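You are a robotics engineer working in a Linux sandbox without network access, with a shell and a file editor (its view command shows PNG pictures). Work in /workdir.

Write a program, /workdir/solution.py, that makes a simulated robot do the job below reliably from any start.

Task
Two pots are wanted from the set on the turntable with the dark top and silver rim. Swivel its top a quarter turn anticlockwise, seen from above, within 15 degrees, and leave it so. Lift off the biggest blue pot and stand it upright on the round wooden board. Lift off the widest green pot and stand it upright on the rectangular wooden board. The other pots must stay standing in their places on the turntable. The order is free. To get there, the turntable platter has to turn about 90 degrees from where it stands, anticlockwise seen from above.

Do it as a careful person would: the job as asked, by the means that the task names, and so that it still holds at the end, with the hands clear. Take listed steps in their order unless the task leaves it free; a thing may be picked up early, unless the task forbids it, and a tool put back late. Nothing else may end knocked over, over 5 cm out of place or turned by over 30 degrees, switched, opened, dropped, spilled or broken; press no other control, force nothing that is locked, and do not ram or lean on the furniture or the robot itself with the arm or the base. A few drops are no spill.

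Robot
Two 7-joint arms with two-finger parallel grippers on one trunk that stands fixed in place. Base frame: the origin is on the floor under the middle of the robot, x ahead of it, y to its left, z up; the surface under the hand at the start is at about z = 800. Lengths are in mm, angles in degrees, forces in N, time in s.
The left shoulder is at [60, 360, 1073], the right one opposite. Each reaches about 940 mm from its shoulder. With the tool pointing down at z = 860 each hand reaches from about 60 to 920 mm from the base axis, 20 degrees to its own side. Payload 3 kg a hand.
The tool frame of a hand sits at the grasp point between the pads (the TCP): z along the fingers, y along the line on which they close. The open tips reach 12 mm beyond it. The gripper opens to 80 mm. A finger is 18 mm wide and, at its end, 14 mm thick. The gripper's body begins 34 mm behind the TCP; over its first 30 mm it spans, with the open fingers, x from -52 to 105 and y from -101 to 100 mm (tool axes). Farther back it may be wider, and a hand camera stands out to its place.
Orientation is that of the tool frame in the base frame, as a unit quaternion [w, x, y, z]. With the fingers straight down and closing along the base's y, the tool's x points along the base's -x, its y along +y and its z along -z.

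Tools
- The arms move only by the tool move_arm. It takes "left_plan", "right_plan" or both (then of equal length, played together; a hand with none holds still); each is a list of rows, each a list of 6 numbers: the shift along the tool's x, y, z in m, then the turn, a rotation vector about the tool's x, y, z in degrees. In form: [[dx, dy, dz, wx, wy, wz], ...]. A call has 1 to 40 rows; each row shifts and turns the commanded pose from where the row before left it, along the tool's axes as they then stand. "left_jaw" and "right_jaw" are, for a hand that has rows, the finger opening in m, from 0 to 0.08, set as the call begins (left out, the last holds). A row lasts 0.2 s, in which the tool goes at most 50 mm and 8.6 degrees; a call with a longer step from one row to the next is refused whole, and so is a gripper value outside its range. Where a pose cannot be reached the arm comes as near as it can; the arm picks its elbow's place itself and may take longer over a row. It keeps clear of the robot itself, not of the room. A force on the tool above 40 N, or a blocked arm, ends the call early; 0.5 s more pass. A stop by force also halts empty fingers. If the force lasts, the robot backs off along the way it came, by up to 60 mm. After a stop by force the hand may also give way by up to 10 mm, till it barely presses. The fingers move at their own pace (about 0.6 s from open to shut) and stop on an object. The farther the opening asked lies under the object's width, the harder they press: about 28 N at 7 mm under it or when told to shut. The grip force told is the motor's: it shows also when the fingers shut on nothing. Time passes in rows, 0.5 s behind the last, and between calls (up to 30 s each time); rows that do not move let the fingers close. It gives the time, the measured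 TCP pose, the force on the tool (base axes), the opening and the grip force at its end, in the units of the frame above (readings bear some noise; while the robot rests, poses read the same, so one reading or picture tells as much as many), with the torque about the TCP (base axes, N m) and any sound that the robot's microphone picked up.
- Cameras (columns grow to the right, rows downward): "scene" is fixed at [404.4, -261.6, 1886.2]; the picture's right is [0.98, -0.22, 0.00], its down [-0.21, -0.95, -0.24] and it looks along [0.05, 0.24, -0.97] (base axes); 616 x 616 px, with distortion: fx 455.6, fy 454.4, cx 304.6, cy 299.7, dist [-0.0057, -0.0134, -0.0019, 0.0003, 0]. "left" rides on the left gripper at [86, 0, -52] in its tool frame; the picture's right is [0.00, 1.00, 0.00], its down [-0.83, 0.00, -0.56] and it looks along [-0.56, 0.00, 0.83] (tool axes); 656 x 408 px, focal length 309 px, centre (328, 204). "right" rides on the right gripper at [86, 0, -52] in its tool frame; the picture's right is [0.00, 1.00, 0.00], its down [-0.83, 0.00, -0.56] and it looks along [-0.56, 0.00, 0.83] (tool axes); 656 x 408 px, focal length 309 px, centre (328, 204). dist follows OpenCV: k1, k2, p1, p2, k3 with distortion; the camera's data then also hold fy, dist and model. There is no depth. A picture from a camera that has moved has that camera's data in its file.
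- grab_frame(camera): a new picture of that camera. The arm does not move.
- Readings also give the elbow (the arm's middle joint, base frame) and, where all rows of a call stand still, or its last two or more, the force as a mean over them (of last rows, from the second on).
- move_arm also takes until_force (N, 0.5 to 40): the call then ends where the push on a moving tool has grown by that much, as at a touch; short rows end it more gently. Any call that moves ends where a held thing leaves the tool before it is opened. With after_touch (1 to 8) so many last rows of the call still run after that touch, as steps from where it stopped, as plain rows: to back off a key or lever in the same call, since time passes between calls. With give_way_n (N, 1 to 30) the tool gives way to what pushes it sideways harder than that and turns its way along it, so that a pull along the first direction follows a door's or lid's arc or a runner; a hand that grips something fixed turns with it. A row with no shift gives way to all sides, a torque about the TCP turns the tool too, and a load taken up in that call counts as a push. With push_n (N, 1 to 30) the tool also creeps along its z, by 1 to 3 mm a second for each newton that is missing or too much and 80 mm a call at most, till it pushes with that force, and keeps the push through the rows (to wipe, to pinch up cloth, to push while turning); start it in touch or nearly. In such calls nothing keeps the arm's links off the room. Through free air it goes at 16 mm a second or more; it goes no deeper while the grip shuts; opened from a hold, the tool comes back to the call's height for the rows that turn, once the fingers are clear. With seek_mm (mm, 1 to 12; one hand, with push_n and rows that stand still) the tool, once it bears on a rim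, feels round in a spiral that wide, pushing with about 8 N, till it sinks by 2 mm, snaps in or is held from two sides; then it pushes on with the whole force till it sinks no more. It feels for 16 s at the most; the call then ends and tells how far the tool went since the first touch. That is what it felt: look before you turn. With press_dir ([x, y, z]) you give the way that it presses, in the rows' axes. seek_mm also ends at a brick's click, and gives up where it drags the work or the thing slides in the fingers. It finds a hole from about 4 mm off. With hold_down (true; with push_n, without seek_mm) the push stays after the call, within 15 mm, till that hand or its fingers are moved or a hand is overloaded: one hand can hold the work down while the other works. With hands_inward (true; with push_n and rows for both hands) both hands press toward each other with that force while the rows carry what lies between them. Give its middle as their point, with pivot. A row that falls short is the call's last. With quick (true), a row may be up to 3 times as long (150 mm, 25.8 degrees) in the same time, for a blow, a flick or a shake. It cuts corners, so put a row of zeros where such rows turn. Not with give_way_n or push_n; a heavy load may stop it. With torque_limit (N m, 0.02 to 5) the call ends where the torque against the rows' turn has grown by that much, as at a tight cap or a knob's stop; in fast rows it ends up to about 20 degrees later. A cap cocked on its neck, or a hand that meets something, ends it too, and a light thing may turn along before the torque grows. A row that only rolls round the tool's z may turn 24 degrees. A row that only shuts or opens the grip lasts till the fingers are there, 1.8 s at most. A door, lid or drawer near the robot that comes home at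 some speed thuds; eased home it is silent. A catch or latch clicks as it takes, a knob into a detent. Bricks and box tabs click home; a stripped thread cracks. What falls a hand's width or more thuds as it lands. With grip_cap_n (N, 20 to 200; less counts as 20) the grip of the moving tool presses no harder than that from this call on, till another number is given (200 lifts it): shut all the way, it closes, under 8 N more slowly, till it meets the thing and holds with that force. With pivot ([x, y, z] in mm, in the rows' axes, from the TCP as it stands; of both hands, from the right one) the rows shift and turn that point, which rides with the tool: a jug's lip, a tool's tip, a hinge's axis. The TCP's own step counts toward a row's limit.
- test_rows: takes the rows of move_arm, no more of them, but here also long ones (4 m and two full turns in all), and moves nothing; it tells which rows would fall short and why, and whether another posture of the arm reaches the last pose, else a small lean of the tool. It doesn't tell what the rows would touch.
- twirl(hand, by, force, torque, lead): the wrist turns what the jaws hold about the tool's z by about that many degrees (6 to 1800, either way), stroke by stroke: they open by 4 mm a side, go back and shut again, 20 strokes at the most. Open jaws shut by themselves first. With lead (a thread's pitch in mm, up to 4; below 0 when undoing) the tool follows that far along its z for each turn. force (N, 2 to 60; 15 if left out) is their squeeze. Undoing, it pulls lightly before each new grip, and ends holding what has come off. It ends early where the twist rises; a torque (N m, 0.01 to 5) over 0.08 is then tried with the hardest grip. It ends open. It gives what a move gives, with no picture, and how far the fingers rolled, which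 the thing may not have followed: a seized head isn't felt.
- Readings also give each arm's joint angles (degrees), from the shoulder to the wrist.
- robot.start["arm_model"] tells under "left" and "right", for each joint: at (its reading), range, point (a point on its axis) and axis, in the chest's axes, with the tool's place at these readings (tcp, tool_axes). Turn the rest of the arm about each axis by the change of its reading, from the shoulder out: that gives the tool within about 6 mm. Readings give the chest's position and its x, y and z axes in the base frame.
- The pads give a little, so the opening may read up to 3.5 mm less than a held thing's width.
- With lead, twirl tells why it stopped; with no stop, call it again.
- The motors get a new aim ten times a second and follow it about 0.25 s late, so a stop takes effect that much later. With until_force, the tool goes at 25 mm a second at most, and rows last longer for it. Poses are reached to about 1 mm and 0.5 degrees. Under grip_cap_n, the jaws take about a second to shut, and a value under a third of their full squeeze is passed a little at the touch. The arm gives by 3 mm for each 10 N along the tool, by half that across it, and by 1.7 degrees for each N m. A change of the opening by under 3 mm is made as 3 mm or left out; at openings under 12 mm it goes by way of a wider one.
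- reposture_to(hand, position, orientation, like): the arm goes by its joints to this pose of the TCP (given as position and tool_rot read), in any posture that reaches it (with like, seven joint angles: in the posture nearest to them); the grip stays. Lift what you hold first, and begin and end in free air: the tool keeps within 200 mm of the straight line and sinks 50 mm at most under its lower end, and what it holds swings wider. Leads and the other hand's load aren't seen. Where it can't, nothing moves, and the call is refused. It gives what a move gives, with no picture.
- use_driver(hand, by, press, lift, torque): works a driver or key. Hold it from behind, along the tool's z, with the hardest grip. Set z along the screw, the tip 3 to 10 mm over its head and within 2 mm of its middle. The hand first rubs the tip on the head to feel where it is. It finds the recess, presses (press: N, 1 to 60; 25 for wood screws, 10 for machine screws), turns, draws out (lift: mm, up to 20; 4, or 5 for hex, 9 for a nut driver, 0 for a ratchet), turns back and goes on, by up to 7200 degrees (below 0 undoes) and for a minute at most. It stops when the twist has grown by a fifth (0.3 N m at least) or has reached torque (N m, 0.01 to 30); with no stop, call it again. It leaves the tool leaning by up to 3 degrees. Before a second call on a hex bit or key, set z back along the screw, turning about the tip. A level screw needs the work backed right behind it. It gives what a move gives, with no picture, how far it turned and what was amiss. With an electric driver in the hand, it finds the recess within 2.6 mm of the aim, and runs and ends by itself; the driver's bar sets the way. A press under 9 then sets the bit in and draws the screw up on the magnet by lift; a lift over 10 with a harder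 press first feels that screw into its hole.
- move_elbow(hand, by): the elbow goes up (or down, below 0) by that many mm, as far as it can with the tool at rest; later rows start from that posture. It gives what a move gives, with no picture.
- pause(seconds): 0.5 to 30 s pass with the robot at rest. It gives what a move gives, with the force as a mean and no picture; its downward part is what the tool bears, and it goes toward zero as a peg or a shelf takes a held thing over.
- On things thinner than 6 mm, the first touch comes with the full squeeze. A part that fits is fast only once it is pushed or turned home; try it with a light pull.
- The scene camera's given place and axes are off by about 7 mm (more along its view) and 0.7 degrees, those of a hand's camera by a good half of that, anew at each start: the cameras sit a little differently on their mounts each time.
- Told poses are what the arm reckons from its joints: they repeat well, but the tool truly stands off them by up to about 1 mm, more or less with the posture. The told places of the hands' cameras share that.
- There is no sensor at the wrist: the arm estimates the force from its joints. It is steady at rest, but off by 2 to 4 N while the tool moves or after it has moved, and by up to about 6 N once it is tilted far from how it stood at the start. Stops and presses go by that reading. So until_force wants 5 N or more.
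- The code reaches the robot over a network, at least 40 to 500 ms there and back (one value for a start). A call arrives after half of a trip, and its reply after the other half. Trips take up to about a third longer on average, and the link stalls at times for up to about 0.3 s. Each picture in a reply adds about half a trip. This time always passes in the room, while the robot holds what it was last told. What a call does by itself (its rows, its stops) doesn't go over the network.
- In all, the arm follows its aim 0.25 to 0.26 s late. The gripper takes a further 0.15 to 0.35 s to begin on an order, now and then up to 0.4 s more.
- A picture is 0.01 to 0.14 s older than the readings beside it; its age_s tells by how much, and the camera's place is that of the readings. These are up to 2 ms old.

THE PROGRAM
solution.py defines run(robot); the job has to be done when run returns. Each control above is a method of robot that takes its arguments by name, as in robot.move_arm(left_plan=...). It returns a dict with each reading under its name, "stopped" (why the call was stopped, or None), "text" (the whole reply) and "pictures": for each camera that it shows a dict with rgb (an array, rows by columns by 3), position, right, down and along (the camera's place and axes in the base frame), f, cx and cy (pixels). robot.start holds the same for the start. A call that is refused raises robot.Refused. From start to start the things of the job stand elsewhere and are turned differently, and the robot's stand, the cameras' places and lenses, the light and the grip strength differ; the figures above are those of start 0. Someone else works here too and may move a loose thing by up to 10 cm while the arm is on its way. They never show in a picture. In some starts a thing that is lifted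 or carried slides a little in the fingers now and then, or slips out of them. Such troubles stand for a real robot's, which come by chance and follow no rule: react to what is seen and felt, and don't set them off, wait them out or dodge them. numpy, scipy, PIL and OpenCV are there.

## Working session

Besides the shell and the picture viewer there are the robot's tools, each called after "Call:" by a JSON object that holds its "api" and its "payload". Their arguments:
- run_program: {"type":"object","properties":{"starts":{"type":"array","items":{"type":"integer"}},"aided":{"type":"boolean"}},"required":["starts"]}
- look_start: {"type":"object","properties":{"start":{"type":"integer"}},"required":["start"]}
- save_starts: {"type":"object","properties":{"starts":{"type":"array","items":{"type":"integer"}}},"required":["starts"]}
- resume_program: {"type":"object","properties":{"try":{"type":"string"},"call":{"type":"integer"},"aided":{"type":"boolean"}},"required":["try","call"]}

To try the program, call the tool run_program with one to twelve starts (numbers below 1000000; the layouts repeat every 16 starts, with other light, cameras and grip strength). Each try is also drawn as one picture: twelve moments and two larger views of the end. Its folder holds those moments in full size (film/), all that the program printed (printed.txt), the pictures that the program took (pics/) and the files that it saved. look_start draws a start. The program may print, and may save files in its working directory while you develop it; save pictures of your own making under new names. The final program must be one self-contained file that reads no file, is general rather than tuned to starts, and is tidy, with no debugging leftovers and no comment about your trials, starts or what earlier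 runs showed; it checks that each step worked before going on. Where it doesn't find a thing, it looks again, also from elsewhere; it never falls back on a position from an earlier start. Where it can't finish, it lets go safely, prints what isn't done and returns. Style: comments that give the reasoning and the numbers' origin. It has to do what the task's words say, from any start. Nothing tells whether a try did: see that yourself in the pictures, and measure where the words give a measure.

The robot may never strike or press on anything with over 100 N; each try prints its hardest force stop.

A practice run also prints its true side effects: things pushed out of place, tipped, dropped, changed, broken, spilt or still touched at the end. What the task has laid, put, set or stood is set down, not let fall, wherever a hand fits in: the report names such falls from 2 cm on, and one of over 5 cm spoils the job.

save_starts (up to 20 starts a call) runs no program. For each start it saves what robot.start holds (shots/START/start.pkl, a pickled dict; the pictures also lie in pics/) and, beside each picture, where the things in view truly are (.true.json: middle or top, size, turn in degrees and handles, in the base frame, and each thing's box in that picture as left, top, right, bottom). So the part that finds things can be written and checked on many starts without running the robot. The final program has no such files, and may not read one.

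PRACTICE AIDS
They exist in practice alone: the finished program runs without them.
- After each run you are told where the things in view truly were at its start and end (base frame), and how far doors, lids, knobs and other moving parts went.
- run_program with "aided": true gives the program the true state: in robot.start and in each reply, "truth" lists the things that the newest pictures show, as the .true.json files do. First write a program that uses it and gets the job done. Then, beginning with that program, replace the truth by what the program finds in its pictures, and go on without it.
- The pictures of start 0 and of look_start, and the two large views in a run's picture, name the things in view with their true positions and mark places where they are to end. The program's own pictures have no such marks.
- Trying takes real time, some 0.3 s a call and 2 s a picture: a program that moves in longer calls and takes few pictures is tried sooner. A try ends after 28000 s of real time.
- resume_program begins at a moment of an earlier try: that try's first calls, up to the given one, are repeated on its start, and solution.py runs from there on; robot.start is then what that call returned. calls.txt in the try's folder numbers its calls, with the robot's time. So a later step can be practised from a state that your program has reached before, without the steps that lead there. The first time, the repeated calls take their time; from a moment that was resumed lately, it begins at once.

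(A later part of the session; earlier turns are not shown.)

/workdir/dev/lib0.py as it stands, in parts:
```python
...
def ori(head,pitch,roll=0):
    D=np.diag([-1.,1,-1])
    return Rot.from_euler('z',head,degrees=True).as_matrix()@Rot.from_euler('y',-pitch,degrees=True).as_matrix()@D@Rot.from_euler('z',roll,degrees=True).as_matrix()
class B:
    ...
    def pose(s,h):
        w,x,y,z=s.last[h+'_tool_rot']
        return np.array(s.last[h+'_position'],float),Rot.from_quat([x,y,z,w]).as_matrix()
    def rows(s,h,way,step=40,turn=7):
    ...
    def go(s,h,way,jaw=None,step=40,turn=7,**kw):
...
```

View /tmp/a.png

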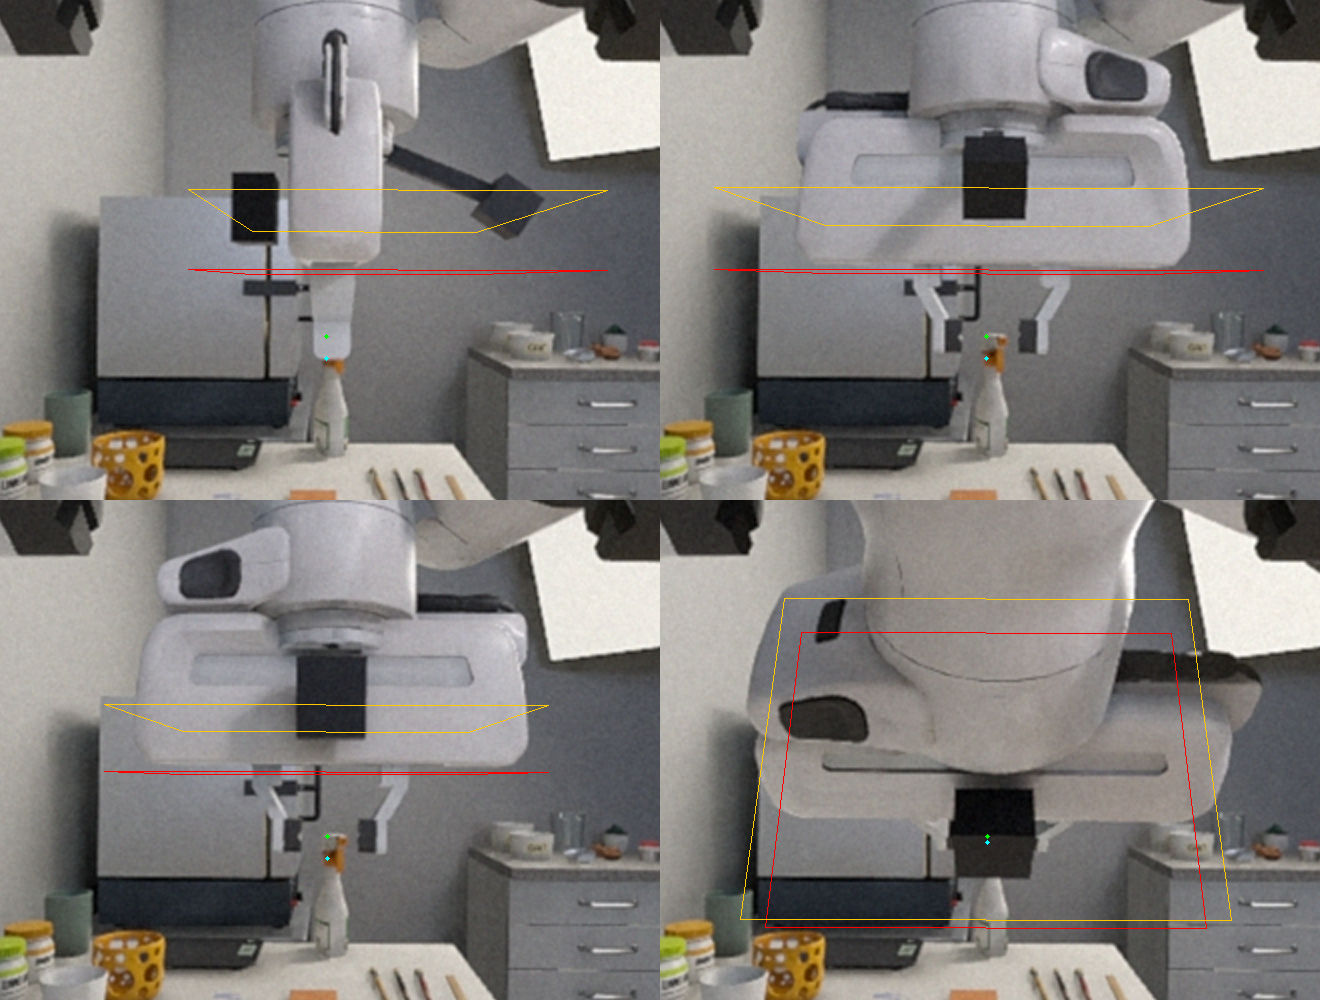

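```bash
cd /workdir/dev && cat > aided1.py <<'EOF'
import itertools
def T(r,name): return [t for t in r['truth'] if name in t['name'] and 'centre' in t]
SH={'left':np.array([60,360,1073.]),'right':np.array([60,-360,1073.])}
def stretch(h,p,R):
    v=p-207*R[:,2]-SH[h]; ax=v@R[:,2]
    return np.hypot(np.linalg.norm(v-ax*R[:,2])-88,ax)
def bearing(h,p): return np.degrees(np.arctan2(p[1]-SH[h][1],p[0]-SH[h][0]))
def u(a): return np.array([np.cos(np.radians(a)),np.sin(np.radians(a)),0])
def handpts(op):
    body=[(x,y,-35) for x in(-21,21) for y in range(-100,101,10)]
    cams=[(x,y,-46) for x in(-52,70,88,105) for y in(-17,0,17)]
    fing=[(x,s*(op/2+y),z) for x in(-9,9) for s in(-1,1) for y,z in((0,12),(14,12),(14,-9),(20,-20),(26,-32))]
    return np.array(body+cams+fing,float)
def clear(p,R,op,cyl):
    P=p+handpts(op)@R.T
    return min([np.maximum(np.hypot(*(P[:,:2]-c[:2]).T)-r,P[:,2]-top).min() for c,r,top in cyl]+[99])
K={}
def upd(r):
    for t in r['truth']:
        if 'centre' not in t: continue
        n=t['name']
        if n=='small round pot': n+=str(t['size'])
        if n in K and np.linalg.norm(np.array(K[n]['centre'])-t['centre'])>3 and 'pot' not in n: print('MOVED',n,K[n]['centre'],t['centre'])
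        K[n]=t
def show(tag,names):
    print(tag,[(n[:5],K[n]['centre'],K[n].get('yaw'),K[n].get('tilt',K[n].get('now'))) for n in names if n in K])
def pots(skip=None): return [(np.array(t['centre']),max(t['size'][:2])/2,t['foot_top_z'][1]) for n,t in K.items() if 'pot' in n and n!=skip]
def run(robot):
    b=B(robot); upd(robot.start); cnt=[0]
    def snap(c,tag):
        cnt[0]+=1; r=b.snap(c,'%02d_%s'%(cnt[0],tag)); upd(r); return r
    def park(h): b.go(h,[([330,520 if h=='left' else -520,1220],ori(0,0))],jaw=80)
    park('left');park('right'); snap('scene','park')
    C=np.array(K['turntable platter']['pivot'])
    h='right' if C[1]<=0 else 'left'
    hd=bearing(h,C); b.go(h,[(C-170*u(hd)+[0,0,180],ori(hd,5))]); snap(h,'tt')
    def at(h,a0,t,pitch,up=0):
        R=ori(bearing(h,C+128*u(a0+45))+0.5*(t-45),pitch)
        return C+128*u(a0+t)+[0,0,up]-R@[9,0,12],R
    best=None
    for hh,a0,pitch in itertools.product(SH,range(110,200,5),(10,15,20,25,30)):
        s=max(stretch(hh,*at(hh,a0,t,pitch)) for t in(0,45,90))
        c=min(clear(*at(hh,a0,t,pitch),0,[(C+Rot.from_euler('z',t,degrees=True).apply(p-C),r,z) for p,r,z in pots()]) for t in (0,45,90))
        sc=min(c,20)-max(0,s-690)-0.1*pitch+(2 if hh==h else 0)
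        if best is None or sc>best[0]: best=(sc,hh,a0,pitch,s,c)
    print('turn plan',best); _,hh,a0,pitch,_,_=best
    if hh!=h: park(h); h=hh
    b.go(h,[at(h,a0,0,pitch,100),at(h,a0,0,pitch,12)],jaw=0)
    b.go(h,[at(h,a0,0,pitch,-10)],step=2,until_force=6)
    p,R=b.pose(h); dz=p[2]-at(h,a0,0,pitch)[0][2]
    b.go(h,[at(h,a0,t,pitch,dz) for t in np.arange(3,91,3)],push_n=8,press_dir=list(R.T@[0,0,-1]))
    p,R=b.pose(h); b.go(h,[(p+[0,0,70],R),(p+[-150,0,150],R)]); park(h)
    snap('scene','turned'); show('turned',['turntable platter','large round pot','wide round pot','wooden bat','clay board'])
    for name,board,rad in(('large round pot','wooden bat',34),('wide round pot','clay board',45)):
        for attempt in range(2):
            if board not in K: print('NO BOARD'); return
            Bc=np.array(K[board]['centre'])
            def grasp(h,d,side,pitch):
                c=np.array(K[name]['centre']); hd=bearing(h,c)+d
                depth=min(19,35*np.cos(np.radians(pitch))-21*np.sin(np.radians(pitch))-4)
                return c+rad*u(hd+90*side)+[0,0,27-depth],ori(hd,pitch),hd
            best=None
            for h,d,side,pitch in itertools.product(SH,range(-60,61,10),(-1,1),range(0,41,5)):
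                p,R,hd=grasp(h,d,side,pitch); s=stretch(h,p+[0,0,40],R); c=clear(p,R,30,pots(name))
                far=np.hypot(*(Bc-SH[h])[:2])
                sc=min(c,15)-max(0,s-690)-3*max(0,s-712)-0.2*pitch-0.05*abs(d)-max(0,far-720)
                if best is None or sc>best[0]: best=(sc,h,d,side,pitch,s,c)
            print('grasp plan',best); _,h,d,side,pitch,_,_=best
            p,R,hd=grasp(h,d,side,pitch)
            b.go(h,[(p-120*u(bearing(h,p))+[0,0,130],R),(p-30*u(bearing(h,p))+[0,0,80],R)],jaw=80); snap(h,'pre'); show('pre',[name])
            p,R,hd=grasp(h,d,side,pitch)
            b.go(h,[(p+[0,0,45],R)],jaw=30); snap(h,'above'); show('above',[name])
            p,R,hd=grasp(h,d,side,pitch)
            b.go(h,[(p+[0,0,35],R),(p,R)],step=10,until_force=8)
            b.go(h,[(p,R)],jaw=0); snap(h,'shut'); show('shut',[name,'turntable platter'])
            L=b.go(h,[(p+[0,0,55]-10*u(bearing(h,p)),R)],step=15); snap(h,'lift'); show('lift',[name,'turntable platter'])
            Bc=np.array(K[board]['centre']); top=K[board]['foot_top_z'][1]
            off=p-np.array(K[name]['centre']); off[2]=0
            c0=p-rad*u(hd+90*side)
            def put(dh,up):
                h2=bearing(h,Bc)+dh
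                return np.array([*(Bc+rad*u(h2+90*side))[:2],top+p[2]-(K0+0)+up]),ori(h2,pitch)
            K0=925 if c0[2]>930 else 800
            via=(np.array([600,C[1],p[2]+50]),R)
            for dh in (0,-30,30,-60,60,-90,90):
                t=robot.test_rows(**{h+'_plan':b.rows(h,[via,put(dh,100),put(dh,0)],step=100,turn=20)})
                print('test',dh,{k:v for k,v in t.items() if k not in('truth',)})
                break
            dh=0
            if not L['stopped']: L=b.go(h,[via,put(dh,100)],step=30)
            snap(h,'over'); snap('scene','over'); show('over',[name,board])
            if not L['stopped'] and L[h+'_grip_width']>1.5:
                Bc=np.array(K[board]['centre'])
                L=b.go(h,[put(dh,15)],step=25)
            if L['stopped'] or L[h+'_grip_width']<1.5:
                print('LOST',L['text'][:400]); robot.pause(seconds=2); snap(h,'lost'); park(h); snap('scene','lost'); show('lost',[n for n in K if 'pot' in n]+['turntable platter'])
                break
            b.go(h,[put(dh,-12)],step=3,until_force=5); snap(h,'down'); show('down',[name,board])
            p,R=b.pose(h); b.go(h,[(p,R)],jaw=30); b.go(h,[(p+[0,0,50],R),(p+[0,0,200],R)],step=25); snap(h,'left'); show('left',[name,board])
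            park(h); snap('scene','done')
            break
    show('end',[n for n in K if 'pot' in n]+['turntable platter','wooden bat','clay board'])
EOF
cat lib0.py aided1.py > ../solution.py
```

```text
(no output)
```

Call:
{"api": "run_program", "payload": {"starts": [0], "aided": true}}

```text
start 0: the program ran to its end; ended at 98 s after 53 calls; force stops 0; side effects: none; picture: runs/005_start0/film.png
truly, at the start (base frame, mm): turntable platter middle [880.0, 0.0, 919.0], turned to -0.0 degrees (shut 0.0, open 90.0); large round pot middle [907.0, 104.0, 952.0], turned -98.0 degrees; wooden bat middle [352.0, -175.0, 804.0], turned 102.0 degrees; wide round pot middle [953.0, 33.0, 952.0], turned -98.0 degrees; clay board top [349.0, 169.0, 812.0], turned -106.0 degrees; drill clutch ring middle [663.0, 409.0, 958.0], turned to 320.4 degrees (shut 0.0, open 320.0); cordless drill middle [608.0, 399.0, 893.0], turned 10.0 degrees; drill chuck with its bit middle [700.0, 415.0, 958.0], turned to 0.0 degrees (shut 0.0, open 90.0); small round pot middle [799.0, -74.0, 946.0], turned -98.0 degrees; wooden rib middle [580.0, 223.0, 803.0], turned -20.0 degrees; clay board middle [349.0, 169.0, 806.0], turned -104.0 degrees; rolling pin middle [535.0, -340.0, 828.0], turned -90.0 degrees; small round pot middle [818.0, -22.0, 946.0], turned -98.0 degrees; cut-out clay disc middle [650.0, -310.0, 809.0], turned -90.0 degrees; cut-out clay disc middle [630.0, -330.0, 809.0], turned -90.0 degrees; scrap dish middle [650.0, -330.0, 818.0], turned -90.0 degrees
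truly, at the end (base frame, mm): turntable platter middle [880.0, 0.0, 919.0], turned to 88.8 degrees (shut 0.0, open 90.0); large round pot middle [354.0, -172.0, 835.0], turned -42.0 degrees; wooden bat middle [352.0, -175.0, 804.0], turned 102.0 degrees; wide round pot middle [352.0, 169.0, 839.0], turned -28.0 degrees; clay board top [349.0, 169.0, 812.0], turned -106.0 degrees; wheel speed dial middle [520.0, 622.0, 854.0], turned to 0.0 degrees (shut 0.0, open 240.0); water bowl middle [370.0, 680.0, 831.0], turned -90.0 degrees; drill clutch ring middle [663.0, 409.0, 958.0], turned to 320.4 degrees (shut 0.0, open 320.0); cordless drill middle [608.0, 399.0, 893.0], turned 10.0 degrees
truly, parts that move: turntable platter turns from 0 (shut) to 90 (open) degrees: -0 at the start, -0 to 90.5 on the way, 88.8 at the end; drill clutch ring turns from 0 (shut) to 320 (open) degrees: 320.4 at the start, 320.4 to 320.4 on the way, 320.4 at the end; drill chuck with its bit turns from 0 (shut) to 90 (open) degrees: 0 at the start, 0 to 0 on the way, 0 at the end; wheel speed dial turns from 0 (shut) to 240 (open) degrees: 0 at the start, 0 to 0 on the way, 0 at the end
F [-3.0, -0.7, -3.8] w 80.0 0.0 q [20. 39. -4. 73. -0. 49.  8.] None []
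pre [('wide ', [847.0, 73.0, 952.0], -8.0, 0)]
go left 70.6 err [-0.5  0.4 -0.2] pos [854.3, 117.7, 1004.8] F [-2.1, 1.5, -1.7] w 30.0 0.0 q [20. 48. -4. 63.  0. 50.  8.] None []
above [('wide ', [847.0, 73.0, 952.0], -8.0, 0)]
go left 73.5 err [ 0.4 -0.7 -0.5] pos [855.2, 116.6, 959.5] F [-0.5, -0.4, -1.4] w 30.0 0.2 q [20. 50. -3. 65.  0. 45.  7.] None []
go left 75.0 err [-0.4 -0.4  1.3] pos [854.4, 116.9, 961.3] F [-0.4, 0.2, -1.1] w 5.5 28.1 q [20. 50. -3. 65.  0. 45.  8.] None []
shut [('wide ', [850.0, 73.0, 953.0], -3.0, 1), ('turnt', [880.0, 0.0, 919.0], None, 89.6)]
go left 77.0 err [ 0.  -0.4 -0.8] pos [845.3, 119.8, 1014.2] F [-3.6, 1.4, -4.1] w 5.5 28.2 q [20. 45. -4. 66. -0. 50.  8.] None []
lift [('wide ', [840.0, 76.0, 1004.0], -4.0, 3), ('turnt', [880.0, 0.0, 919.0], None, 88.8)]
test 0 {'stopped': None, 'text': 'every row is in reach', 'every row is in reach': '', 'pictures': {}}
go left 83.1 err [-0.4  0.1  0. ] pos [373.4, 206.6, 947.0] F [-0.7, 0.5, -3.5] w 5.5 27.9 q [ 50. -32. -38. 174. -45.  18.  21.] None []
over [('wide ', [351.0, 169.0, 937.0], -28.0, 3), ('clay ', [349.0, 169.0, 806.0], -104.0, 0)]
go left 86.6 err [ 0.4 -0.   0. ] pos [374.2, 206.5, 862.0] F [-3.0, 0.2, -3.8] w 5.5 27.9 q [ 18.  -3.  -5. 173. -40. -11.  20.] None []
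go left 89.3 err [ 0.2 -0.1 20. ] pos [374.0, 206.4, 855.0] F [-1.5, 0.8, -1.9] w 5.5 28.5 q [ 17.  -1.  -2. 174. -30. -13.  12.] None []
down [('wide ', [351.0, 169.0, 846.0], -28.0, 2), ('clay ', [349.0, 169.0, 806.0], -104.0, 0)]
go left 91.8 err [ 1.2 -0.5  0.3] pos [375.2, 205.9, 855.3] F [-0.9, 1.6, -2.7] w 29.5 0.0 q [ 17.  -1.  -2. 174. -31. -13.  13.] None []
go left 94.7 err [-0.4 -0.1 -0.4] pos [373.6, 206.3, 1054.6] F [-1.5, -0.6, -2.2] w 29.5 0.0 q [ 56. -54. -34. 166. -36.  47.  18.] None []
left [('wide ', [352.0, 169.0, 839.0], -28.0, 0), ('clay ', [349.0, 169.0, 806.0], -104.0, 0)]
go left 97.6 err [ 1.9  0.8 -0.3] pos [331.9, 520.8, 1219.7] F [-1.4, -1.0, -1.5] w 80.0 0.1 q [ 34. -63. -36. 133. -32. 102.   8.] None []
end [('large', [354.0, -172.0, 835.0], -42.0, 0), ('wide ', [352.0, 169.0, 839.0], -28.0, 0), ('small', [953.0, -82.0, 946.0], -9.0, 0), ('small', [901.0, -63.0, 946.0], -9.0, 0), ('slant', [949.0, -23.0, 943.0], -9.0, 0), ('small', [833.0, -15.0, 946.0], -9.0, 0), ('turnt', [880.0, 0.0, 919.0], None, 88.8), ('woode', [352.0, -175.0, 804.0], 102.0, 0), ('clay ', [349.0, 169.0, 806.0], -104.0, 0)]
```

```bash
cd /workdir/dev && python3 - <<'EOF'
s=open('aided1.py').read()
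old=s[s.index("            for dh in (0,-30,30"):s.index("            if not L['stopped']: L=b.go(h,[via")]
new="""            dh=max(range(-150,151,15),key=lambda dh:min(stretch(h,*put(dh,0)),300)-max(0,stretch(h,*put(dh,100))-690)-0.2*abs(bearing(h,Bc)+dh-hd))
            print('put',dh,stretch(h,*put(dh,0)))
"""
s=s.replace(old,new)
s="""_log=open('log.txt','w')
_print=print
def print(*a): _print(*a,file=_log,flush=True)
"""+s
open('aided1.py','w').write(s)
EOF
cat lib0.py aided1.py > ../solution.py; grep -vE "^go" ../runs/005_start0/printed.txt | cut -c1-200 | head -14
```

```text
MOVED cut-out clay disc [650.0, -310.0, 809.0] [630.0, -330.0, 809.0]
MOVED cut-out clay disc [630.0, -330.0, 809.0] [650.0, -310.0, 809.0]
MOVED cut-out clay disc [650.0, -310.0, 809.0] [670.0, -330.0, 809.0]
MOVED cut-out clay disc [670.0, -330.0, 809.0] [630.0, -330.0, 809.0]
MOVED cut-out clay disc [630.0, -330.0, 809.0] [650.0, -350.0, 809.0]
turn plan (np.float64(16.81759471940517), 'right', 175, 30, np.float64(673.47074157775), np.float64(17.81759471940517))
turned [('turnt', [880.0, 0.0, 919.0], None, 90.3), ('large', [775.0, 26.0, 952.0], -8.0, 0), ('wide ', [847.0, 73.0, 952.0], -8.0, 0), ('woode', [352.0, -175.0, 804.0], 102.0, 0), ('clay ', [349.0, 1
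grasp plan (13.0, 'left', 0, -1, 10, np.float64(677.2576668165791), np.float64(19.11488308643277))
MOVED cut-out clay disc [650.0, -350.0, 809.0] [650.0, -310.0, 809.0]
MOVED cut-out clay disc [650.0, -310.0, 809.0] [670.0, -330.0, 809.0]
pre [('large', [775.0, 26.0, 952.0], -8.0, 0)]
MOVED cut-out clay disc [670.0, -330.0, 809.0] [650.0, -310.0, 809.0]
MOVED cut-out clay disc [650.0, -310.0, 809.0] [670.0, -330.0, 809.0]
MOVED cut-out clay disc [670.0, -330.0, 809.0] [630.0, -330.0, 809.0]
```

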